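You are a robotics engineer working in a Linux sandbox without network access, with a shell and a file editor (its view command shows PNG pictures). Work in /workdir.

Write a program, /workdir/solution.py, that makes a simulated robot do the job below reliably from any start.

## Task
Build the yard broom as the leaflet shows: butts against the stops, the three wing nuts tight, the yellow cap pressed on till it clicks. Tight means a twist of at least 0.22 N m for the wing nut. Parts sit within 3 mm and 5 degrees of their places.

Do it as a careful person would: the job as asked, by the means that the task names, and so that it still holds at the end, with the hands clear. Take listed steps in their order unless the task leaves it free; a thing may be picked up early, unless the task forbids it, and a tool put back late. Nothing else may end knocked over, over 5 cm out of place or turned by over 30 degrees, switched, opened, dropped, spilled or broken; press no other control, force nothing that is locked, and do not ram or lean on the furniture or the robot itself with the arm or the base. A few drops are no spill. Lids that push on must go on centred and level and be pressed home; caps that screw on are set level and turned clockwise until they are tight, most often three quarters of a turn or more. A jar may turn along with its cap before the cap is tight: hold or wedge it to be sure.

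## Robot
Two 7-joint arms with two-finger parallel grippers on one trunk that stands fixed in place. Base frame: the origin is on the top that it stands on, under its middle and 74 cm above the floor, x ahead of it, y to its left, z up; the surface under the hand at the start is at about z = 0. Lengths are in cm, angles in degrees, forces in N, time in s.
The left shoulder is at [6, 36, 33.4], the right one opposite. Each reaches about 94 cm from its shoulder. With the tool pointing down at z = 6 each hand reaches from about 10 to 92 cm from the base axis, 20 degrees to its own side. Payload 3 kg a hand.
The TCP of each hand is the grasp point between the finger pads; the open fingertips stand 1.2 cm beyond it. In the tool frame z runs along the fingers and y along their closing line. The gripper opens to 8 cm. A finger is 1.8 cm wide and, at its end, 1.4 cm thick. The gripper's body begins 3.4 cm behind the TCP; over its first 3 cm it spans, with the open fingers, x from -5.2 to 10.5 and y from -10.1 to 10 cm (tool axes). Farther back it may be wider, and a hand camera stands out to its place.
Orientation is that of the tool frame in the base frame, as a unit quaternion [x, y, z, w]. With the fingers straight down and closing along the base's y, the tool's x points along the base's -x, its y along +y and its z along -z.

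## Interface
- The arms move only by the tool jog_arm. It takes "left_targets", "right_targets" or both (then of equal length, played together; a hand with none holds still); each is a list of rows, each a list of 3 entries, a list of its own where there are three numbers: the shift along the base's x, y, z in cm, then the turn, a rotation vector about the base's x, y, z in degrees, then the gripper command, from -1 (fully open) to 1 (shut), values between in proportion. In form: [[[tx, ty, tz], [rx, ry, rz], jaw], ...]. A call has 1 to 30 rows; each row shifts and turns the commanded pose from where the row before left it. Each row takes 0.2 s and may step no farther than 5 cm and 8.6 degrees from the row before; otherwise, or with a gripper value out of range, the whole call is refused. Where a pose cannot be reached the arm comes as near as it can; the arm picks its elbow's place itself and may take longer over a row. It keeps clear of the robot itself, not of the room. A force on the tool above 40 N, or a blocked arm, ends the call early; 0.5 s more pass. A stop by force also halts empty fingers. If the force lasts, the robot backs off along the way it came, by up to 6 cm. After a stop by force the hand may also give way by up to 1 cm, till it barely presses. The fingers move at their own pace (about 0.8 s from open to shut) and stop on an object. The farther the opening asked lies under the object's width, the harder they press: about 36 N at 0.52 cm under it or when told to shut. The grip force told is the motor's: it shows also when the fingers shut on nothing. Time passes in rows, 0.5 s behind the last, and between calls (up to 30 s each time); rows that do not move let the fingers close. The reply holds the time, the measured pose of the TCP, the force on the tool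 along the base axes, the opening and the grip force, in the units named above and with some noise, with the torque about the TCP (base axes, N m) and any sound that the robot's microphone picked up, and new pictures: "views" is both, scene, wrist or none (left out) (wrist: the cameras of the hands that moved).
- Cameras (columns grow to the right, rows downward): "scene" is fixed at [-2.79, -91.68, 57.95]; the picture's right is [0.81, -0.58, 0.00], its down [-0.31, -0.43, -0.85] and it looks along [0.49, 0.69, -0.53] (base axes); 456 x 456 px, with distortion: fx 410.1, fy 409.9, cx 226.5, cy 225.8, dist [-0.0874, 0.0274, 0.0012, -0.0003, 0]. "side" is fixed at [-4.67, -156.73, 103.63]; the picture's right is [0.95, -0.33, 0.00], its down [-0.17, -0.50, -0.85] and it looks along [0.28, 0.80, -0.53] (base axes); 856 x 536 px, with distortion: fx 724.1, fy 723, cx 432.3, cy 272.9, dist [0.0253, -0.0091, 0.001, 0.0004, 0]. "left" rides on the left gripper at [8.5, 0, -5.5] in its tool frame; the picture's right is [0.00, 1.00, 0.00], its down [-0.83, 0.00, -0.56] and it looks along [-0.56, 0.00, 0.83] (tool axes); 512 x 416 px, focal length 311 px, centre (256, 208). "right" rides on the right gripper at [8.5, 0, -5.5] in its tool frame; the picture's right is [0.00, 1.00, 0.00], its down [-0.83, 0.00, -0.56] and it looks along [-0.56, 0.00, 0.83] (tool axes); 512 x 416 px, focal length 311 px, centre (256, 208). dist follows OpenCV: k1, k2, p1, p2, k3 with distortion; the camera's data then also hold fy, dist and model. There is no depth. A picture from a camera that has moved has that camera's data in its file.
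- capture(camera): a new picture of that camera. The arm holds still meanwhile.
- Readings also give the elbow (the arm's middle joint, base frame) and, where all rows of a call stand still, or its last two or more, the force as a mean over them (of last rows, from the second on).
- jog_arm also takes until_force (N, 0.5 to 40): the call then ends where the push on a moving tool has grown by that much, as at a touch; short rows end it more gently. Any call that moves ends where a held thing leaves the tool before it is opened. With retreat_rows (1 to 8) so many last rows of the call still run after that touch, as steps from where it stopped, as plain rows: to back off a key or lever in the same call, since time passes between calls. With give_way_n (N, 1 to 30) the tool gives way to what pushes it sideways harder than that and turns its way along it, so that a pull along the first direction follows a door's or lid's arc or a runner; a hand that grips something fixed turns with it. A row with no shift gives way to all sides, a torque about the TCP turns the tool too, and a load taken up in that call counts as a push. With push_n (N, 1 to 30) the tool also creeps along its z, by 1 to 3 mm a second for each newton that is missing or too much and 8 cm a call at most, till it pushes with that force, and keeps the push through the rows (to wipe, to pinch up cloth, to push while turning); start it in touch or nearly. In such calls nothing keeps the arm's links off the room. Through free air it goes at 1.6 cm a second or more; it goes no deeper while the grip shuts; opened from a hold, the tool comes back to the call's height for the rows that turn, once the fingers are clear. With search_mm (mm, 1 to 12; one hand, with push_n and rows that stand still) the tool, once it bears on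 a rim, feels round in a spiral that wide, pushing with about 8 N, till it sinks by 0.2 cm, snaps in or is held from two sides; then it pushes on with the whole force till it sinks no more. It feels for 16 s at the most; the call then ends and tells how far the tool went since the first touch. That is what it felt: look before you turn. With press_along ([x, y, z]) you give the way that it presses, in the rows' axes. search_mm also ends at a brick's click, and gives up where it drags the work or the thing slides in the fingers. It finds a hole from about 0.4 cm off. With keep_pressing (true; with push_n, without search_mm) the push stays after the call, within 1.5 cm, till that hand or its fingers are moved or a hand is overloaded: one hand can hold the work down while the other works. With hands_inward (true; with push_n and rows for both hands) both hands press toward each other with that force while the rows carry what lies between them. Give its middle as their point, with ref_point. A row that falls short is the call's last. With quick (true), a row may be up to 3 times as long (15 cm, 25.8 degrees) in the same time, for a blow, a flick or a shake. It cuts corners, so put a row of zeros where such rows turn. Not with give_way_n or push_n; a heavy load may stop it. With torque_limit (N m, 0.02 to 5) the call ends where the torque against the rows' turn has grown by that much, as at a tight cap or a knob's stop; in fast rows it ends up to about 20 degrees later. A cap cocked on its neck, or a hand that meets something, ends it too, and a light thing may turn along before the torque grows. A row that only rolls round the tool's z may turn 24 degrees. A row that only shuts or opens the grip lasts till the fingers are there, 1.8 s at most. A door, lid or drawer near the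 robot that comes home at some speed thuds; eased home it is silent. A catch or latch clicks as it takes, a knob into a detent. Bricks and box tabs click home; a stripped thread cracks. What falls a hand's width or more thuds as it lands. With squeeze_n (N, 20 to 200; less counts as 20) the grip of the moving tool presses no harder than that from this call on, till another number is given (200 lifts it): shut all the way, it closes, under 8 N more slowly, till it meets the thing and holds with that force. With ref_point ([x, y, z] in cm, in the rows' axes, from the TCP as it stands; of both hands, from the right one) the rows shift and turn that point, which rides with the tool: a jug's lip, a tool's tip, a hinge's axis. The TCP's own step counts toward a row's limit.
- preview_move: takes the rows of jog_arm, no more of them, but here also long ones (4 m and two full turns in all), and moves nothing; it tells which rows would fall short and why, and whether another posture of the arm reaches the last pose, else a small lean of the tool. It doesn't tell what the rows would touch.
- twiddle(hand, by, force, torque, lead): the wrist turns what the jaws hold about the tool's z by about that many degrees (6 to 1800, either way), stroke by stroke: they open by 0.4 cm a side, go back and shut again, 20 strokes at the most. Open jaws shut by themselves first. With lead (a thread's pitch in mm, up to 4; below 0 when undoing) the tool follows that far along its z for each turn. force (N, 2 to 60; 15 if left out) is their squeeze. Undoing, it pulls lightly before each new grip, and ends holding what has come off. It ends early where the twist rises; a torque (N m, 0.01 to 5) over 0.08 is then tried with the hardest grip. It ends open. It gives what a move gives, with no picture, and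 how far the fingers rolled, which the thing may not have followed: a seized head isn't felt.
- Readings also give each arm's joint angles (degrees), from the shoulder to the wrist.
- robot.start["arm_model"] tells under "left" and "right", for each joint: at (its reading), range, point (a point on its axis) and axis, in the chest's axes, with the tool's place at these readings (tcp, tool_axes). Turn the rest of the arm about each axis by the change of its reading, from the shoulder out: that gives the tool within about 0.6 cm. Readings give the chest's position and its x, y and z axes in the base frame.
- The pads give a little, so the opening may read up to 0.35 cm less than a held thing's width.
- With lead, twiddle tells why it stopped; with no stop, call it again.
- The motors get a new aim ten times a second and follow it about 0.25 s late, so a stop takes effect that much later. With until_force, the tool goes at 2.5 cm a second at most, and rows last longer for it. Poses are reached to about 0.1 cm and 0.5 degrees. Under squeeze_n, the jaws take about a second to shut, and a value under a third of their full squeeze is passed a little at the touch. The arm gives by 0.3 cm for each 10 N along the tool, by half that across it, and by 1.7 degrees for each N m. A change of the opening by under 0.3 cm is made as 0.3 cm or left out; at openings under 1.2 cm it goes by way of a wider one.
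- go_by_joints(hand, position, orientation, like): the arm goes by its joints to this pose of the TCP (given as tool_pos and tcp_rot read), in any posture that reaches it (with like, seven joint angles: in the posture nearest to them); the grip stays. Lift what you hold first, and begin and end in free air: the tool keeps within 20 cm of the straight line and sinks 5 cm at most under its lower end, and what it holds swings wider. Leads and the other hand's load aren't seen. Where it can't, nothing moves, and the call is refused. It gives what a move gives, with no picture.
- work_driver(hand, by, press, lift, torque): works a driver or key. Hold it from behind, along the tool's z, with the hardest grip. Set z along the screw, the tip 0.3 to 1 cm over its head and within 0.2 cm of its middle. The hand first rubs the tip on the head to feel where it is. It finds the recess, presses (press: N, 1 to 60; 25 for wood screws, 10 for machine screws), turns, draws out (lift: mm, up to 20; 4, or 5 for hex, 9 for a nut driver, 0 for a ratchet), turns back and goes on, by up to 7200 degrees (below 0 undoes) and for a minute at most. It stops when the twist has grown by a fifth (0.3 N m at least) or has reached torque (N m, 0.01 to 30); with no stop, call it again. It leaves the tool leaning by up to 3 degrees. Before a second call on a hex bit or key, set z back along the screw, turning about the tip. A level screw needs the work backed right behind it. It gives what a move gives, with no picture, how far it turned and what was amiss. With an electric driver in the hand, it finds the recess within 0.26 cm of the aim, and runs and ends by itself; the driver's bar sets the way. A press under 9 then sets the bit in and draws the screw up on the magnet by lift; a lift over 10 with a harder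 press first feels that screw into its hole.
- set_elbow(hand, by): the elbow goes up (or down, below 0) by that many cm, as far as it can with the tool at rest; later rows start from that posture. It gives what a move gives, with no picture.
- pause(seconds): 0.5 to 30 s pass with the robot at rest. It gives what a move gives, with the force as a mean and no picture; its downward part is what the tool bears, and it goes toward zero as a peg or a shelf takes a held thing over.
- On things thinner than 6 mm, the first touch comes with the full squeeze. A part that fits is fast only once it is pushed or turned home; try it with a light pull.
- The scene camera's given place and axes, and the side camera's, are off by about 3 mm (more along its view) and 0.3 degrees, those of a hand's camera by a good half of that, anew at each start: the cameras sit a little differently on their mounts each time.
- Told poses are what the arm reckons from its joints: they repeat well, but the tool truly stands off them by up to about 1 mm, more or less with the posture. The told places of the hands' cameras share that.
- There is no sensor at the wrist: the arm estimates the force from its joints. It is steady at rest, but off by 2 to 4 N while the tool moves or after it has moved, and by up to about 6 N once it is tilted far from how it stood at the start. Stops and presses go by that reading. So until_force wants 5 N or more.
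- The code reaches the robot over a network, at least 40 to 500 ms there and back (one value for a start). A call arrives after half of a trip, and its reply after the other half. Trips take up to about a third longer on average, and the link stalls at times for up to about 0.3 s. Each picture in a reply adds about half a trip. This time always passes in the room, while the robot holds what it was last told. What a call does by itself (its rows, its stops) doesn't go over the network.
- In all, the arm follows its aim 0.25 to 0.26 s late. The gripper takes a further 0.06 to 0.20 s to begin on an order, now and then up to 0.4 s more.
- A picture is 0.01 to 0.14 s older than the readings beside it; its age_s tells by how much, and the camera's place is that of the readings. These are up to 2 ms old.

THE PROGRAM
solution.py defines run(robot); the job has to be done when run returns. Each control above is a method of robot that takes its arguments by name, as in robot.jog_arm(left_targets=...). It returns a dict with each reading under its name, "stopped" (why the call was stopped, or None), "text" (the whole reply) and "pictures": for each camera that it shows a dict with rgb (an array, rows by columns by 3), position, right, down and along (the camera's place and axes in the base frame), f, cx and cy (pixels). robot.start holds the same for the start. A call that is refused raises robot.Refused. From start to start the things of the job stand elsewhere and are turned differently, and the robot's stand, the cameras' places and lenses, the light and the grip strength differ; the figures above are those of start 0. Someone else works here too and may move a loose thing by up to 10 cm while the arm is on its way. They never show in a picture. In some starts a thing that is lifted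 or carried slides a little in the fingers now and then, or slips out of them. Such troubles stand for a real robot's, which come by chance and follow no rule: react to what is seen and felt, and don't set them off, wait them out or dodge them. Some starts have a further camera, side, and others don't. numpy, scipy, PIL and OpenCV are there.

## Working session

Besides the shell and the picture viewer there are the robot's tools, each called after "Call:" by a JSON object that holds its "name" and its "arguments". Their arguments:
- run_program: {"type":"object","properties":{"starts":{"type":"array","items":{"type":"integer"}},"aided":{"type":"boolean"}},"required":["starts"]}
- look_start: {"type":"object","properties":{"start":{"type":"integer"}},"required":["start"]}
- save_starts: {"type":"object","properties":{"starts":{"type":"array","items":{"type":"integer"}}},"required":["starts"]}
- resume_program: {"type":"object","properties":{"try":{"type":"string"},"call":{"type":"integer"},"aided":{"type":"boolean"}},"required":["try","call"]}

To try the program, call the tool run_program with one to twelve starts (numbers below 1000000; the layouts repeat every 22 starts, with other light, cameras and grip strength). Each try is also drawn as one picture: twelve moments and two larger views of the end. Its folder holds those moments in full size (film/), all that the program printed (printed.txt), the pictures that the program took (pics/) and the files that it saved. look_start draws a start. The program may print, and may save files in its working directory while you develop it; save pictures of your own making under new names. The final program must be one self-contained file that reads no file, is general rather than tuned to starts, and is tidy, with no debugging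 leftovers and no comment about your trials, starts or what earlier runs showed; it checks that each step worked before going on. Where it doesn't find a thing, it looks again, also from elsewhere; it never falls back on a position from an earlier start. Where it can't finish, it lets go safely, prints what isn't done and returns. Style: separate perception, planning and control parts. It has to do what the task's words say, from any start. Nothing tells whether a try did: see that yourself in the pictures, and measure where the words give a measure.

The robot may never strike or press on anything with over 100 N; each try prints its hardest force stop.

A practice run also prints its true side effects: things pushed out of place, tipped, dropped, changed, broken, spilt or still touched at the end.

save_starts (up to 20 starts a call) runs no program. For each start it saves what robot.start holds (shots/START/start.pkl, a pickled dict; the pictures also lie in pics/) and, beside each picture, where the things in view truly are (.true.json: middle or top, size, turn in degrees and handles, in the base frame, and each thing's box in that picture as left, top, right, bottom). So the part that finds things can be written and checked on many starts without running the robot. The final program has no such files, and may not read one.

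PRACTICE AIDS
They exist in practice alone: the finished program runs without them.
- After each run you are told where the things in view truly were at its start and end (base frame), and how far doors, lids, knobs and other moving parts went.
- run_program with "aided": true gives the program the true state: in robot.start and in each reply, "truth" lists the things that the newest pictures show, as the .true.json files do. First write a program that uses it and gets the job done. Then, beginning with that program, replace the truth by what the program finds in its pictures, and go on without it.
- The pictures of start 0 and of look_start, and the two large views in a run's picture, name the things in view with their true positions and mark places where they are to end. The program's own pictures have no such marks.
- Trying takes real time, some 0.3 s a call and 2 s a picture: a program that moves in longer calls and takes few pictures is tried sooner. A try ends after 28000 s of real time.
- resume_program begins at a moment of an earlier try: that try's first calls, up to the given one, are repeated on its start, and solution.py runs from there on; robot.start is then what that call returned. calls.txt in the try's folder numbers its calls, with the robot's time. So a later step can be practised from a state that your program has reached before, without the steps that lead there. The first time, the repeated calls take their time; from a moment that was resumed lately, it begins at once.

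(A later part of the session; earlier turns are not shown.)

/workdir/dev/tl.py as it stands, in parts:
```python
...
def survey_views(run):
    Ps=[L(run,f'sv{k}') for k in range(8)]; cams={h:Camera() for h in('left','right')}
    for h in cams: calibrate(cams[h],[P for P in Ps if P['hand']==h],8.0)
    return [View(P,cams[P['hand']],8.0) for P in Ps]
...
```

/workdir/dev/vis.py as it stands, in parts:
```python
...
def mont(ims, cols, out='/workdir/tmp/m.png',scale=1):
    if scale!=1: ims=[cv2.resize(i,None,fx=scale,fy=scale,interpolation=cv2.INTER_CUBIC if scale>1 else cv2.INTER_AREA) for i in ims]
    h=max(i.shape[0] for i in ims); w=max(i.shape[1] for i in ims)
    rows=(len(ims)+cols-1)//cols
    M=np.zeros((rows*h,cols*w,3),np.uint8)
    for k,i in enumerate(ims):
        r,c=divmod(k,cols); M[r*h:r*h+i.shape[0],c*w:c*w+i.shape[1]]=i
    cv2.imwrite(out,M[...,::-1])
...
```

```bash
cd /workdir && cat src/p00_head.py src/p10_shapes.py
```

```text
"""Build the yard broom of the leaflet with two arms and their hand cameras.

Lengths are in cm, angles in degrees, forces in N. The file has five parts: the
shapes of the things, perception, planning, control, and the steps of the job.
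"""
import itertools
from collections import namedtuple

import cv2
import numpy as np
from scipy import ndimage
from scipy.spatial.transform import Rotation

EX, EY, EZ = np.eye(3)


class Trouble(Exception):
    """A step did not work out; the message tells what was seen or felt."""


def unit(v):
    v = np.asarray(v, float)
    return v / np.maximum(np.linalg.norm(v, axis=-1, keepdims=True), 1e-12)


def wrap(angle, period=360.0):
    return (angle + period / 2) % period - period / 2


def heading(v):
    return float(np.degrees(np.arctan2(v[1], v[0])))


def level(yaw):
    """The level unit vector with this heading."""
    return np.array([np.cos(np.radians(yaw)), np.sin(np.radians(yaw)), 0.0])


def turn(vector):
    """Rotation matrix of a rotation vector in degrees."""
    return cv2.Rodrigues(np.radians(np.asarray(vector, float)))[0]


def turn_vector(matrix):
    return np.degrees(Rotation.from_matrix(matrix).as_rotvec())


class Pose:
    """A rigid motion: rotation matrix R, then shift p."""

    def __init__(self, p=(0, 0, 0), R=None):
        self.p = np.array(p, float)
        self.R = np.eye(3) if R is None else np.array(R, float)

    @staticmethod
    def flat(x, y, z, yaw):
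        return Pose((x, y, z), turn(yaw * EZ))

    @property
    def yaw(self):
        return heading(self.R[:, 0])

    def __call__(self, points):
        return np.asarray(points, float) @ self.R.T + self.p

    def __matmul__(self, other):
        return Pose(self(other.p), self.R @ other.R)

    def inv(self):
        return Pose(-self.R.T @ self.p, self.R.T)

    def shifted(self, shift):
        return Pose(self.p + shift, self.R)

    def varied(self, change):
        """The pose after a shift change[:3] and a turn change[3:], both in its own axes."""
        return self @ Pose(change[:3], turn(change[3:6]))


def tool_pose(p, yaw=0.0, pitch=0.0, roll=0.0):
    """Fingers down, the camera looking along yaw; pitch > 0 points the fingers that way too."""
    return Pose(p, turn(yaw * EZ) @ turn(-pitch * EY) @ turn(roll * EX) @ np.diag([-1.0, 1.0, -1.0]))


# ======================================================================================
# Shapes of the things. Each is a function of the eye's place, in the thing's own axes,
# and lists the edges that show from there. The named cue is stronger on an edge's left.
# ======================================================================================

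Edge = namedtuple("Edge", "points tangents cue")

# Shell and cover: origin on the underside, x toward the handle.
OUTLINE = np.array([(-7.4, -12), (0.95, -12), (7.4, -2.33), (7.4, 2.33), (0.95, 12), (-7.4, 12)])
STUDS = np.array([(-3.915, 10.61, 0), (-3.915, -10.61, 0), (4.195, 0, 0)])
SHELL_FLOOR, STUD_TOP, STUD_RADIUS, HOLE_RADIUS = 0.56, 4.8, 0.3, 0.35
FAN_CENTRE, FAN_STEP, STOP_RADIUS, STOP_THICK, STOP_TOP = 52.9, 2.37, 53.28, 0.53, 2.19
COVER_THICK, KNOB_X, KNOB_WIDTH, KNOB_TOP = 0.5, -3.75, 1.6, 2.2
# Clamp bar: origin on its top face, y along it. The tray's origin is its middle, x toward the bar.
BAR_HALF, BAR_THICK, BAR_ON_TRAY = (1.3, 11.8), 0.3, (2.94, 0.0, 2.3)
TRAY_HALF, TRAY_TOP = (4.8, 13.5), 0.8
WASHERS_ON_TRAY = [(-2.7, y, 1.9) for y in (1.5, 6.5, 11.5)]
WASHER_RADIUS, WASHER_THICK = 1.0, 0.2
# Bundle, handle, grip and cap: x along the axis, from the butt, the thick end or the mouth.
BUNDLE_LENGTH, BUTT_RADIUS, TIP_RADIUS, TIE, TIE_RADIUS = 35.0, 0.9, 1.5, (9.5, 11.3), 1.1
HANDLE_LENGTH, HANDLE_STEP, HANDLE_RADIUS, SPIGOT_RADIUS, HANDLE_HOLE = 33.0, 20.0, 1.2, 1.0, 3.1
GRIP_LENGTH, GRIP_RADIUS = 11.0, 1.47
CAP_BODY, CAP_LENGTH, CAP_RADIUS, CAP_DEPTH = 2.3, 4.3, 1.4, 2.0
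# Wing nut: origin on its underside, z along the thread, the wings along x.
BOSS_RADIUS, BOSS_HEIGHT, WING_HALF = 0.7, 0.9, 0.13
WING = np.array([(0.7, 0.25), (1.0, 0.42), (1.7, 1.25), (1.73, 1.65), (1.5, 1.9), (1.25, 1.9),
                 (0.93, 1.72), (0.62, 0.9)])
# The leaflet's board: origin at the middle of its foot, x away from the reader.
LEAFLET_HALF, LEAFLET_LEAN = 21.0, 58.0


def line(a, b, count, cue, margin=0.07):
    a, b = np.array(a, float), np.array(b, float)
    share = np.linspace(margin, 1 - margin, count)[:, None]
    return Edge(a + share * (b - a), np.tile(unit(b - a), (count, 1)), cue)


def arc(centre, radius, count, cue, start=0.0, end=360.0, e1=EX, e2=EY):
    angle = np.radians(start + (np.arange(count) + 0.5) / count * (end - start))[:, None]
    spoke = np.cos(angle) * e1 + np.sin(angle) * e2
    tangent = np.sign(end - start) * (np.cos(angle) * e2 - np.sin(angle) * e1)
    return Edge(np.asarray(centre) + radius * spoke, tangent, cue)


def polygon(corners, z, spacing, cue):
    """The sides of a level polygon whose corners run anticlockwise."""
    return [line((*a, z), (*b, z), max(3, int(np.linalg.norm(b - a) / spacing)), cue)
            for a, b in zip(corners, np.roll(corners, -1, axis=0))]


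def rectangle(half_x, half_y, centre=(0, 0)):
    return np.array([(-1, -1), (1, -1), (1, 1), (-1, 1)]) * (half_x, half_y) + centre


def eye_axes(a, axis, eye):
    """Across the axis: the direction to the eye, the one at right angles, and the distance."""
    toward = eye - a - axis * ((eye - a) @ axis)
    return unit(toward), np.cross(axis, unit(toward)), np.linalg.norm(toward)


def flanks(a, b, radius_a, radius_b, eye, count, cue):
    """The two outlines of a round rod from a to b."""
    a, b = np.array(a, float), np.array(b, float)
    near, side, distance = eye_axes(a, unit(b - a), eye)
    lean = min(radius_a / max(distance, 1e-6), 0.95)
    right, left = (lean * near + sign * np.sqrt(1 - lean ** 2) * side for sign in (1, -1))
    return [line(a + radius_a * right, b + radius_b * right, count, cue),
            line(b + radius_b * left, a + radius_a * left, count, cue)]


def rod_end(centre, outward, radius, eye, count, cue, spread=60.0):
    """The part of a rod's end that stands against the background."""
    centre = np.array(centre, float)
    near, side, _ = eye_axes(centre, outward, eye)
    if (eye - centre) @ outward > 0:
        return arc(centre, radius, count, cue, -spread, spread, -near, -side)
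    return arc(centre, radius, count, cue, spread, -spread, near, side)


def stud_edges(eye, foot):
    edges = []
    for stud in STUDS:
        edges += flanks(stud + foot * EZ, stud + (STUD_TOP - 0.1) * EZ, STUD_RADIUS, STUD_RADIUS,
                        eye, 5, "any")
        edges.append(arc(stud + STUD_TOP * EZ, 0.2, 8, "any"))
    return edges


def shell_shape(eye):
    edges = polygon(OUTLINE, SHELL_FLOOR, 0.6, "blue")
    for radius in (STOP_RADIUS, STOP_RADIUS - STOP_THICK):
        edges.append(arc((FAN_CENTRE, 0, STOP_TOP), radius, 24, "any", 171, 189))
    for y in (-1.67, -1.29, 1.29, 1.67):
        edges.append(line((1.25, y, 1.88), (7.17, y, 1.88), 8, "any"))
    return edges + stud_edges(eye, 3.0)


def cover_shape(eye):
    holes = [arc(stud + COVER_THICK * EZ, HOLE_RADIUS, 12, "dark") for stud in STUDS]
    return polygon(OUTLINE, COVER_THICK, 0.6, "blue") + holes


def bar_shape(eye):
    holes = [arc((0, stud[1], 0), HOLE_RADIUS, 16, "any") for stud in STUDS[:2]]
    return polygon(rectangle(*BAR_HALF), 0.0, 0.35, "any") + holes


def tray_shape(eye):
    return polygon(rectangle(*TRAY_HALF), TRAY_TOP, 0.6, "warm")


def washer_shape(eye):
    return [arc((0, 0, 0), WASHER_RADIUS, 36, "any"), arc((0, 0, 0), 0.33, 16, "any")]


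def bundle_shape(eye):
    start, end = TIE[0] * EX, TIE[1] * EX
    return (flanks((0, 0, 0), start, BUTT_RADIUS, BUTT_RADIUS, eye, 16, "warm")
            + flanks(end, BUNDLE_LENGTH * EX, BUTT_RADIUS, TIP_RADIUS - 0.05, eye, 30, "warm")
            + flanks(start, end, TIE_RADIUS, TIE_RADIUS, eye, 4, "green")
            + [rod_end((0, 0, 0), -EX, BUTT_RADIUS, eye, 10, "warm"),
               rod_end(start, -EX, 1.0, eye, 6, "green", 45), rod_end(end, EX, 1.0, eye, 6, "green", 45)])


def handle_shape(eye):
    step, end = HANDLE_STEP * EX, HANDLE_LENGTH * EX
    return (flanks((0, 0, 0), step, HANDLE_RADIUS, HANDLE_RADIUS, eye, 36, "warm")
            + flanks(step, end, SPIGOT_RADIUS, SPIGOT_RADIUS, eye, 24, "warm")
            + [rod_end((0, 0, 0), -EX, HANDLE_RADIUS, eye, 8, "warm"),
               rod_end(end, EX, SPIGOT_RADIUS, eye, 8, "warm"),
               arc((HANDLE_HOLE, 0, HANDLE_RADIUS - 0.02), HOLE_RADIUS, 20, "dark")])


def grip_shape(eye):
    end = GRIP_LENGTH * EX
    return (flanks((0, 0, 0), end, GRIP_RADIUS, GRIP_RADIUS, eye, 24, "dark")
            + [rod_end((0, 0, 0), -EX, GRIP_RADIUS, eye, 12, "dark", 70),
               rod_end(end, EX, GRIP_RADIUS, eye, 12, "dark", 70)])


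def cap_shape(eye):
    end = CAP_BODY * EX
    shoulder = rod_end(end, EX, CAP_RADIUS, eye, 12, "yellow", 85)
    beside_loop = np.r_[0:4, 8:12]
    return (flanks((0, 0, 0), end, CAP_RADIUS, CAP_RADIUS, eye, 10, "yellow")
            + [rod_end((0, 0, 0), -EX, CAP_RADIUS, eye, 16, "yellow", 75),
               Edge(shoulder.points[beside_loop], shoulder.tangents[beside_loop], "yellow")])


def nut_shape(eye):
    top = BOSS_HEIGHT * EZ
    edges = flanks((0, 0, 0), top, BOSS_RADIUS, BOSS_RADIUS, eye, 4, "any")
    edges.append(rod_end((0, 0, 0), -EZ, BOSS_RADIUS, eye, 8, "any"))
    if unit(eye)[2] > 0.4:
        edges += [arc(top, BOSS_RADIUS, 20, "any"), arc(top, 0.36, 12, "any")]
    else:
        edges.append(rod_end(top, EZ, BOSS_RADIUS, eye, 6, "any", 45))
    for side in (1, -1):
        for (xa, za), (xb, zb) in zip(WING, WING[1:]):
            count = max(1, int(np.hypot(xb - xa, zb - za) / 0.16))
            rim_shows = unit(eye) @ unit((side * (zb - za), 0, xa - xb)) > 0.45
            for y in (WING_HALF, -WING_HALF) if rim_shows else (np.copysign(WING_HALF, eye[1]),):
                edges.append(line((side * xa, y, za), (side * xb, y, zb), count, "any", 0.5 / count))
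    return edges


def leaflet_shape(eye):
    foot, up = LEAFLET_HALF * EY, 12.0 * (turn(-LEAFLET_LEAN * EY) @ EX)
    return [line(foot, -foot, 40, "light"), line(-foot, up - foot, 14, "light"),
            line(up + foot, foot, 14, "light")]


def pads_shape(opening):
    """The black finger pads as the hand's own camera sees them, in the tool's axes."""
    sides = [((0.85, 0.1, 0.942), (0.85, 0.8, 0.942), 8), ((0.896, 0.94, 0.8), (0.896, 0.94, -0.45), 14),
             ((0.55, 0.842, -0.56), (-0.65, 0.842, -0.56), 10),
             ((-0.85, 0.75, -0.592), (-0.85, 0.15, -0.592), 8), ((-0.85, 0.006, -0.5), (-0.85, 0.006, -0.05), 6)]
    out, mirror = opening / 2 * EY, np.array([1, -1, 1])
    return ([line(b + out, a + out, count, "dark") for a, b, count in sides]
            + [line((a + out) * mirror, (b + out) * mirror, count, "dark") for a, b, count in sides])
```

```bash
cd /workdir && cat src/p20_view.py build.py dev/tl.py dev/vis.py dev/explib.py
```

```text
# ======================================================================================
# Perception
# ======================================================================================

CAMERA_MOUNT = Pose((8.5, 0, -5.5), turn(-34.2 * EY) @ turn(90 * EZ))

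Fit = namedtuple("Fit", "pose share seen")


class Camera:
    """What is known of one hand camera: how it sits off its told place, and its colour cast."""

    def __init__(self):
        self.offset = Pose()
        self.gains = np.ones(3, np.float32)


class View:
    """One picture of a hand camera, with the poses of the camera and of its tool."""

    def __init__(self, picture, camera, opening):
        u, _, vt = np.linalg.svd(np.column_stack([picture[k] for k in ("right", "down", "along")]))
        told = Pose(picture["position"], u @ vt)
        self.tool = told @ CAMERA_MOUNT.inv()
        self.eye = told @ camera.offset
        self.rgb = np.asarray(picture["rgb"], np.float32) * camera.gains
        self.focal = picture["f"]
        self.centre = np.array([picture["cx"], picture["cy"]]) - 0.5
        self.opening = opening
        self.clear = np.ones(self.rgb.shape[:2], np.uint8)
        self._cues = {}
        self._hide_fingers()

    def _hide_fingers(self):
        rings = [(1.0, 0.95, -0.06, 1.5), (-0.65, 1.0, -0.06, 1.6), (-0.65, 1.0, 0.7, 1.6), (-4.0, 1.3, 0.2, 3.0)]
        for side in (1, -1):
            for pair in (rings[:2], rings[2:]):
                self.hide(self.tool([(sx * half, side * (self.opening / 2 + y), z)
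                                     for z, half, *ys in pair for y in ys for sx in (1, -1)]))

    def hide(self, corners):
        """Leave out of account whatever lies behind the body with these corners."""
        outline = cv2.convexHull(np.clip(self.project(corners), -4000, 4000).astype(np.int32))
        cv2.fillConvexPoly(self.clear, outline, 0)
        cv2.polylines(self.clear, [outline], True, 0, 3)

    def project(self, points):
        local = (np.asarray(points, float) - self.eye.p) @ self.eye.R
        return local[..., :2] / np.maximum(local[..., 2:], 0.05) * self.focal + self.centre

    def on_level(self, pixels, z):
        """Where the rays of these pixels meet the height z."""
        flat = (np.asarray(pixels, float) - self.centre) / self.focal
        rays = np.concatenate([flat, np.ones_like(flat[..., :1])], -1) @ self.eye.R.T
        return self.eye.p + rays * (z - self.eye.p[2]) / np.minimum(rays[..., 2:], -1e-3)

    def sample(self, image, pixels, mode=cv2.INTER_LINEAR):
        shape = pixels.shape[:-1]
        flat = np.clip(pixels, -1e4, 1e4).astype(np.float32).reshape(-1, 2)
        grid = np.concatenate([flat, np.zeros((-len(flat) % 1024, 2), np.float32)]).reshape(-1, 1024, 2)
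        values = cv2.remap(image, grid, None, mode, borderMode=cv2.BORDER_REPLICATE)
        return values.reshape(-1, *image.shape[2:])[:len(flat)].reshape(*shape, *image.shape[2:])

    def shows(self, pixels, border=3):
        far = np.array(self.clear.shape[::-1]) - 1 - border
        inside = np.all((pixels >= border) & (pixels <= far), axis=-1)
        return inside & (self.sample(self.clear, pixels, cv2.INTER_NEAREST) > 0)

    def cue(self, name):
        """The picture as one number a pixel (three for "any") that marks a kind of surface."""
        if name not in self._cues:
            red, green, blue = np.moveaxis(self.rgb, -1, 0)
            self._cues[name] = np.ascontiguousarray({
                "any": lambda: self.rgb * 0.58,
                "light": lambda: self.rgb.mean(-1),
                "dark": lambda: -self.rgb.mean(-1),
                "blue": lambda: blue - red,
                "warm": lambda: 90 * np.log((red + 20) / (blue + 20)),
                "green": lambda: 1.5 * green - red - 0.5 * blue,
                "yellow": lambda: (red + green) / 2 - blue,
            }[name](), np.float32)
        return self._cues[name]

    def mask(self, colour):
        """The pixels that have the colour of a kind of thing."""
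        if "mask " + colour not in self._cues:
            red, green, blue = np.moveaxis(np.log(cv2.GaussianBlur(self.rgb, (0, 0), 0.8) + 6), -1, 0)
            self._cues["mask " + colour] = (self.clear & {
                "blue": lambda: blue - red > 0.5,
                "green": lambda: (green - red > 0.15) & (green - blue > 0.3),
                "yellow": lambda: (green - blue > 0.72) & (red - green < 0.33) & (red - green > -0.1),
                "warm": lambda: (red - blue > 0.26) & (red - green > 0.03),
                "brown": lambda: (red - blue > 0.5) & (red - green > 0.29),
            }[colour]()).astype(np.uint8)
        return self._cues["mask " + colour]


def gather(edges):
    """One array each for the points, the tangents and the cues of a list of edges."""
    return (np.vstack([e.points for e in edges]), np.vstack([e.tangents for e in edges]),
            np.concatenate([[e.cue] * len(e.points) for e in edges]))


def image_normals(view, points, tangents):
    """The pixels of edge points, and the unit normals there that point to the cue's side."""
    pixels = view.project(points)
    along = unit(view.project(points + 0.01 * tangents) - pixels)
    return pixels, along[..., ::-1] * (1, -1)


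def edge_offsets(view, pixels, normals, cue, reach):
    """How far along its normal each point's edge lies in the picture, and how strong it is."""
    steps = np.arange(-reach - 2.0, reach + 2.01, 0.5)
    spots = (pixels[:, None, None] + steps[:, None, None] * normals[:, None, None]
             + np.array([-1.0, 0, 1])[:, None] * (normals[:, ::-1] * (1, -1))[:, None, None])
    profile = view.sample(view.cue(cue), spots, cv2.INTER_CUBIC).mean(2)
    slope = 2 * ndimage.gaussian_filter1d(profile, 1.5, axis=1, order=1)
    if slope.ndim == 3:
        slope = np.linalg.norm(slope, axis=-1)
    before, here, after = slope[:, :-2], slope[:, 1:-1], slope[:, 2:]
    peaks = np.where((here >= before) & (here > after), here, 0) * np.exp(-0.7 * (steps[1:-1] / reach) ** 2)
    row, best = np.arange(len(pixels)), np.argmax(peaks, 1)
    before, here, after = before[row, best], here[row, best], after[row, best]
    fine = 0.25 * (before - after) / np.minimum(before - 2 * here + after, -1e-6)
    return steps[best + 1] + np.clip(fine, -0.5, 0.5), np.where(peaks[row, best] > 0, here, 0)


def match_edges(shape, pose, view, reach):
    """Per edge point that shows: its offset, its strength, and the offset's gain per change of pose."""
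    points, tangents, cues = gather(shape(pose.inv()(view.eye.p)))
    pixels, normals = image_normals(view, pose(points), tangents @ pose.R.T)
    keep = view.shows(pixels)
    points, cues, pixels, normals = points[keep], cues[keep], pixels[keep], normals[keep]
    offsets, strengths = np.zeros((2, len(points)))
    for cue in set(cues):
        mine = cues == cue
        offsets[mine], strengths[mine] = edge_offsets(view, pixels[mine], normals[mine], cue, reach)
    local = (pose(points) - view.eye.p) @ view.eye.R
    slant = -np.sum(normals * local[:, :2], 1) / local[:, 2]
    per_shift = (np.column_stack([normals, slant]) * view.focal / local[:, 2:]) @ view.eye.R.T @ pose.R
    return offsets, strengths, np.hstack([per_shift, np.radians(np.cross(points, per_shift))])


def fit_pose(shape, guess, views, slack, reaches=(8, 5, 3, 2, 1.5), axes=None):
    """Move a shape from a guessed pose till its edges lie on those of the pictures.

    slack tells how far it may stray along and about the x, y and z of axes (its own, if
    none are given). The fit also tells how many edge points show and what share was met.
    """
    axes = guess if axes is None else axes
    held = axes.inv() @ guess
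    lever = np.cross(np.eye(3), held.p).T * np.pi / 180
    basis = np.block([[held.R.T, held.R.T @ lever], [np.zeros((3, 3)), held.R.T]]) * np.asarray(slack, float)
    state, pose = np.zeros(6), guess
    for reach in reaches:
        offsets, strengths, gains = map(np.concatenate, zip(*(match_edges(shape, pose, v, reach) for v in views)))
        if len(offsets) < 8:
            return Fit(pose, 0.0, len(offsets))
        trust, gains, step = np.clip((strengths - 1.5) / 4, 0, 1), gains @ basis, np.zeros(6)
        for scale in reach * np.array([1.0, 0.6, 0.4, 0.3, 0.25, 0.25]):
            weights = trust / (1 + ((offsets - gains @ step) / scale) ** 2) ** 2
            step = np.linalg.solve(gains.T * weights @ gains + np.eye(6), gains.T @ (weights * offsets) - state)
        state += step
        pose = axes.varied(state * slack) @ held
    met = (np.abs(offsets - gains @ step) < 1.0) & (strengths > 2.5)
    return Fit(pose, float(met.mean()), len(offsets))


def edge_scores(shape, pose, view, shifts, blur):
    """How well a shape's edges are met (0 to 1) for each of many small shifts of one pose."""
    points, tangents, cues = gather(shape(pose.inv()(view.eye.p)))
    pixels, normals = image_normals(view, pose(points), tangents @ pose.R.T)
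    pixels = view.project(pose(points) + np.asarray(shifts)[:, None])
    votes = np.zeros(pixels.shape[:2])
    for cue in set(cues):
        mine = cues == cue
        slopes = view.sample(gradient(view, "light" if cue == "any" else cue, blur), pixels[:, mine])
        across = np.sum(slopes * normals[mine], -1) / np.sqrt(np.sum(slopes ** 2, -1) + (5.0 / blur) ** 2)
        votes[:, mine] = 1.5 * across ** 2 - 0.5 if cue == "any" else across * np.abs(across)
    shown = view.shows(pixels)
    return (votes * shown).sum(1) / np.maximum(shown.sum(1), 0.6 * len(points))


def gradient(view, cue, blur):
    key = f"slope {cue} {blur}"
    if key not in view._cues:
        smooth = cv2.GaussianBlur(view.cue(cue), (0, 0), blur)
        view._cues[key] = np.dstack([cv2.Scharr(smooth, -1, 1, 0), cv2.Scharr(smooth, -1, 0, 1)]) / 32
    return view._cues[key]


def level_shifts(span, step):
    ticks = np.arange(-int(span / step), int(span / step) + 1) * step
    return np.array([(x, y, 0) for x in ticks for y in ticks])


def search_pose(shape, poses, view, shifts, blur=1.5, keep=1):
    """The best few of all these poses under all these shifts, each with its score."""
    found = []
    for pose in poses:
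        scores = edge_scores(shape, pose, view, shifts, blur)
        found.append((float(scores.max()), pose.shifted(shifts[np.argmax(scores)])))
    return sorted(found, key=lambda item: -item[0])[:keep]


def calibrate(camera, pictures, opening):
    """Take a camera's colour cast from the grey table, and its place from the finger pads."""
    camera.offset, camera.gains = Pose(), np.ones(3, np.float32)
    views = [View(picture, camera, opening) for picture in pictures]
    pixels = np.vstack([view.rgb[view.clear > 0][::7] for view in views]) + 1
    tint = np.median(pixels / pixels.mean(1, keepdims=True), axis=0)
    camera.gains = (1 / tint).astype(np.float32)
    for view in views:
        view.eye = Pose()
        view.clear[:] = 1
    pads = lambda eye: pads_shape(opening)
    tool = CAMERA_MOUNT.inv()
    shifts = level_shifts(0.6, 0.04)
    scores = sum(edge_scores(pads, tool, view, shifts, 2.5) for view in views)
    tool = tool.shifted(shifts[np.argmax(scores)])
    fit = fit_pose(pads, tool, views, (0.3, 0.3, 0.3, 0, 0, 0.2), (8, 5, 3, 2, 1.5, 1.5), Pose(tool.p))
    if fit.share > 0.5:
        camera.offset = CAMERA_MOUNT.inv() @ fit.pose.inv()
    return fit.share
import glob,sys
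parts=sorted(glob.glob('/workdir/src/p*.py'))
code=''.join(open(p).read() for p in parts)
open('/workdir/dev/prog.py','w').write(code)
if len(sys.argv)>1:
    extra='' if sys.argv[1]=='final' else open('/workdir/dev/hooks.py').read()+''.join(open(f'/workdir/dev/{a}').read() for a in sys.argv[1:] if a!='dbg')
    open('/workdir/solution.py','w').write(code+extra)
import sys; sys.path.insert(0,'/workdir/dev')
from prog import *
import prog, pickle, glob, time
from vis import L, mont
np.set_printoptions(precision=3,suppress=True,linewidth=200)
def draw(view,items,sc=1,box=None,gain=1.0):
    im=np.clip(view.rgb*gain,0,255).astype(np.uint8)
    im[view.clear==0]//=2
    if sc!=1: im=cv2.resize(im,None,fx=sc,fy=sc,interpolation=cv2.INTER_CUBIC)
    for k,(shape,pose) in enumerate(items):
        pts=gather(shape(pose.inv()(view.eye.p)))[0]
        for u,v in view.project(pose(pts)):
            if abs(u)<3000 and abs(v)<3000:
                if sc>1: cv2.circle(im,(int((u+.5)*sc),int((v+.5)*sc)),1,[(255,0,0),(0,255,0),(255,0,255)][k%3],-1)
                elif 0<=u<511 and 0<=v<415: im[int(v+.5),int(u+.5)]=[(255,0,0),(0,255,0),(255,0,255)][k%3]
    if box is not None:
        b=[max(int(x*sc),0) for x in box]; im=im[b[1]:b[3],b[0]:b[2]]
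    return im
def around(view,p,r): 
    u,v=view.project(p); u=np.clip(u,r,512-r); v=np.clip(v,r,416-r); return (u-r,v-r,u+r,v+r)
def survey_views(run):
    Ps=[L(run,f'sv{k}') for k in range(8)]; cams={h:Camera() for h in('left','right')}
    for h in cams: calibrate(cams[h],[P for P in Ps if P['hand']==h],8.0)
    return [View(P,cams[P['hand']],8.0) for P in Ps]
RUNS=[f'005_start{s}' for s in (1,2,3,6,7,10,12,16)]
import pickle, numpy as np, cv2
np.set_printoptions(precision=3,suppress=True,linewidth=200)
def L(run,name): return pickle.load(open(f'/workdir/runs/{run}/{name}.pkl','rb'))
def mont(ims, cols, out='/workdir/tmp/m.png',scale=1):
    if scale!=1: ims=[cv2.resize(i,None,fx=scale,fy=scale,interpolation=cv2.INTER_CUBIC if scale>1 else cv2.INTER_AREA) for i in ims]
    h=max(i.shape[0] for i in ims); w=max(i.shape[1] for i in ims)
    rows=(len(ims)+cols-1)//cols
    M=np.zeros((rows*h,cols*w,3),np.uint8)
    for k,i in enumerate(ims):
        r,c=divmod(k,cols); M[r*h:r*h+i.shape[0],c*w:c*w+i.shape[1]]=i
    cv2.imwrite(out,M[...,::-1])
from scipy.spatial.transform import Rotation as Rot
def cam(P,corr=None):
    C=np.stack([P['right'],P['down'],P['along']],1); u,_,vt=np.linalg.svd(C); C=u@vt; p=np.array(P['position'],float)
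    if corr is not None:
        p=p+C@corr[:3]; C=C@Rot.from_rotvec(np.radians(corr[3:6])).as_matrix()
    return C,p
def proj(P,X,corr=None):
    C,p=cam(P,corr); q=(np.asarray(X)-p)@C
    return q[...,:2]/q[...,2:]*P['f']+[P['cx'],P['cy']]
def ortho(P,o,ex,ey,xr,yr,res,corr=None,grid=1,gain=1):
    xs=np.arange(xr[0],xr[1],res); ys=np.arange(yr[1],yr[0],-res)
    X=np.array(o)+xs[None,:,None]*np.array(ex)+ys[:,None,None]*np.array(ey)
    uv=proj(P,X,corr).astype(np.float32)
    im=cv2.remap(P['rgb'],uv[...,0],uv[...,1],cv2.INTER_CUBIC)
    im=np.clip(im*float(gain),0,255).astype(np.uint8)
    if grid:
        for x in np.arange(np.ceil(xr[0]/grid)*grid,xr[1],grid):
            u=int(round((x-xr[0])/res))
            cv2.putText(im,f'{x:g}',(u-5,10),0,0.35,(255,255,0),1)
            for y in np.arange(np.ceil(yr[0]/grid)*grid,yr[1],grid):
                v=int(round((yr[1]-y)/res)); im[max(v-1,0):v+1,max(u-1,0):u+1]=(255,0,0)
        for y in np.arange(np.ceil(yr[0]/grid)*grid,yr[1],grid):
            v=int(round((yr[1]-y)/res)); cv2.putText(im,f'{y:g}',(0,v+4),0,0.35,(255,255,0),1)
    return im
def ax(yaw):
    a=np.radians(yaw); return np.array([np.cos(a),np.sin(a),0]),np.array([-np.sin(a),np.cos(a),0])
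import numpy as np, cv2, pickle, os
from scipy.spatial.transform import Rotation as Rot
np.set_printoptions(precision=2,suppress=True,linewidth=200)
DOWN=Rot.from_quat([0,1,0,0])
def ori(yaw=0,pitch=0,roll=0):
    """pitch>0: fingers point ahead (away from camera side)"""
    return Rot.from_euler('z',yaw,degrees=True)*Rot.from_euler('y',-pitch,degrees=True)*Rot.from_euler('x',roll,degrees=True)*DOWN
class X:
    def __init__(s,robot):
        s.robot=robot; s.last=robot.start; s.k=0
        s.st={h:[np.array(robot.start[h+'_tool_pos']),Rot.from_quat(robot.start[h+'_tcp_rot']),-1 if robot.start[h+'_width']>7.9 else 1] for h in('left','right')}
    def pose(s,h): return np.array(s.last[h+'_tool_pos']),Rot.from_quat(s.last[h+'_tcp_rot'])
    def sync(s,h): s.st[h][:2]=s.pose(h)
    def go(s,h,p=None,R=None,jaw=None,step=4.5,astep=8,quiet=False,**kw):
        p0,R0,j0=s.st[h]; p=p0 if p is None else np.array(p,float); R=R0 if R is None else R; jaw=j0 if jaw is None else jaw
        d=p-p0; rv=np.degrees((R*R0.inv()).as_rotvec())
        n=int(max(1,np.ceil(np.linalg.norm(d)/step),np.ceil(np.linalg.norm(rv)/astep)))
        rows=[[list(d/n),list(rv/n),float(jaw)]]*n
        s.st[h]=[p,R,jaw]
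        while rows:
            r=s.robot.jog_arm(**{h+'_targets':rows[:30]},**kw); rows=rows[30:]; s.last=r
            if r['stopped']: s.sync(h); break
        if not quiet or r['stopped']:
            pm,Rm=s.pose(h)
            print(f"{r['clock']:.1f}",h,p,'err',pm-p,np.degrees((Rm*R.inv()).as_rotvec()),'F',r[h+'_wrist_force'],'w',r[h+'_width'],r[h+'_grip_force'],r['stopped'] or '',r.get('sound') or '')
        return r
    def by(s,h,d,**kw): return s.go(h,s.st[h][0]+np.array(d,float),**kw)
    def jaw(s,h,width,**kw): return s.go(h,jaw=1-width/4,**kw)
    def shot(s,h,name=None):
        r=s.robot.capture(camera=h)
        P=dict(r['pictures'][h]); name=name or f's{s.k:02d}'; s.k+=1
        if h in s.st:
            P['tool_p'],R=s.pose(h); P['tool_R']=R.as_matrix(); P['width']=s.last[h+'_width']; P['hand']=h
        P['truth']=r.get('truth')
        pickle.dump(P,open(name+'.pkl','wb'))
        return r
    def look(s,h,target,dist,yaw=0,pitch=0,name=None,px=(256,170)):
        R=ori(yaw,pitch); a=np.radians(34.2)
        C=np.array([[0,1,0],[-np.cos(a),0,-np.sin(a)],[-np.sin(a),0,np.cos(a)]]).T
        d=C@np.array([(px[0]-256)/311,(px[1]-208)/311,1]); d/=np.linalg.norm(d)
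        p=np.array(target)-R.apply(np.array([8.5,0,-5.5])+dist*d)
        s.go(h,p,R); return s.shot(h,name)
```

View /workdir/start0/pics/000_side.png

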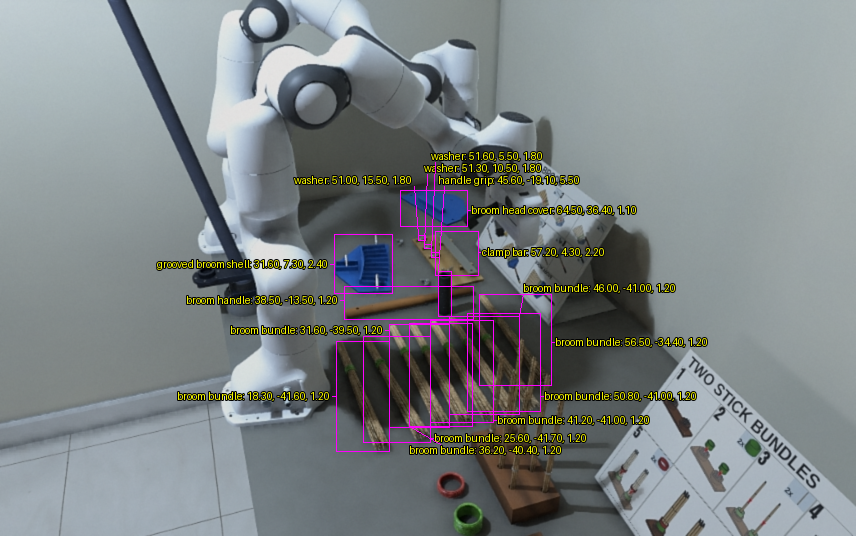

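```bash
cd /workdir && ls start0 start0/pics runs runs/004_start0 runs/005_start1 shots/1 shots/1/pics; cat truths.py; cat > tmp/a.py <<'E'
import sys; sys.path.insert(0,'/workdir/dev')
from tl import *
V=survey_views('005_start1')
mont([np.clip(v.rgb,0,255).astype(np.uint8) for v in V],4)
E
python3 build.py; python3 tmp/a.py
```

```text
runs:
003_start0
004_start0
005_start1
005_start10
005_start12
005_start16
005_start2
005_start3
005_start6
005_start7
006_start0

runs/004_start0:
bundles.pkl
butts.pkl
calls.txt
chan.pkl
cover.pkl
cover2.pkl
film
film.png
grip.pkl
groove.pkl
handle.pkl
handle1.pkl
handle2.pkl
nutly.pkl
nutly2.pkl
nutup.pkl
nutup2.pkl
pics
printed.txt
shell-100.pkl
shell-50.pkl
shell0.pkl
shell50.pkl
shellF.pkl
shellG.pkl
shellH.pkl
shellT-105.pkl
shellT-15.pkl
shellT-180.pkl
shellT70.pkl
solution.py
sv0.pkl
sv1.pkl
tray.pkl
wall.pkl
washers.pkl

runs/005_start1:
calls.txt
film
film.png
log.txt
pics
printed.txt
solution.py
sv0.pkl
sv1.pkl
sv2.pkl
sv3.pkl
sv4.pkl
sv5.pkl
sv6.pkl
sv7.pkl

shots/1:
pics
start.pkl

shots/1/pics:
000_left.json
000_left.png
000_left.true.json
000_right.json
000_right.png
000_right.true.json
000_scene.json
000_scene.png
000_scene.true.json
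000_side.json
000_side.png
000_side.true.json

start0:
pics

start0/pics:
000_left.json
000_left.png
000_right.json
000_right.png
000_scene.json
000_scene.png
000_side.json
000_side.png
import json,glob,sys
def things(s):
    T={}
    for f in glob.glob(f'shots/{s}/pics/*.true.json'):
        for t in json.load(open(f))['things']:
            T[(t['name'],tuple(t['centre']))]=t
    return T
if __name__=='__main__':
    rows={}
    for s in range(24):
        for (n,c),t in sorted(things(s).items()):
            rows.setdefault(n,{}).setdefault(s,[]).append((c,t['yaw'],t['tilt']))
            rows[n]['meta']=(t['size'],t['foot_top_z'],[k for k in t if k not in('name','centre','size','yaw','tilt','foot_top_z','box')])
    for n,r in rows.items():
        print('==',n,r.pop('meta'))
        for s,v in r.items():
            print('  ',s,' '.join(f'({c[0]},{c[1]},{c[2]} y{y:.0f} t{t})' for c,y,t in v))
```

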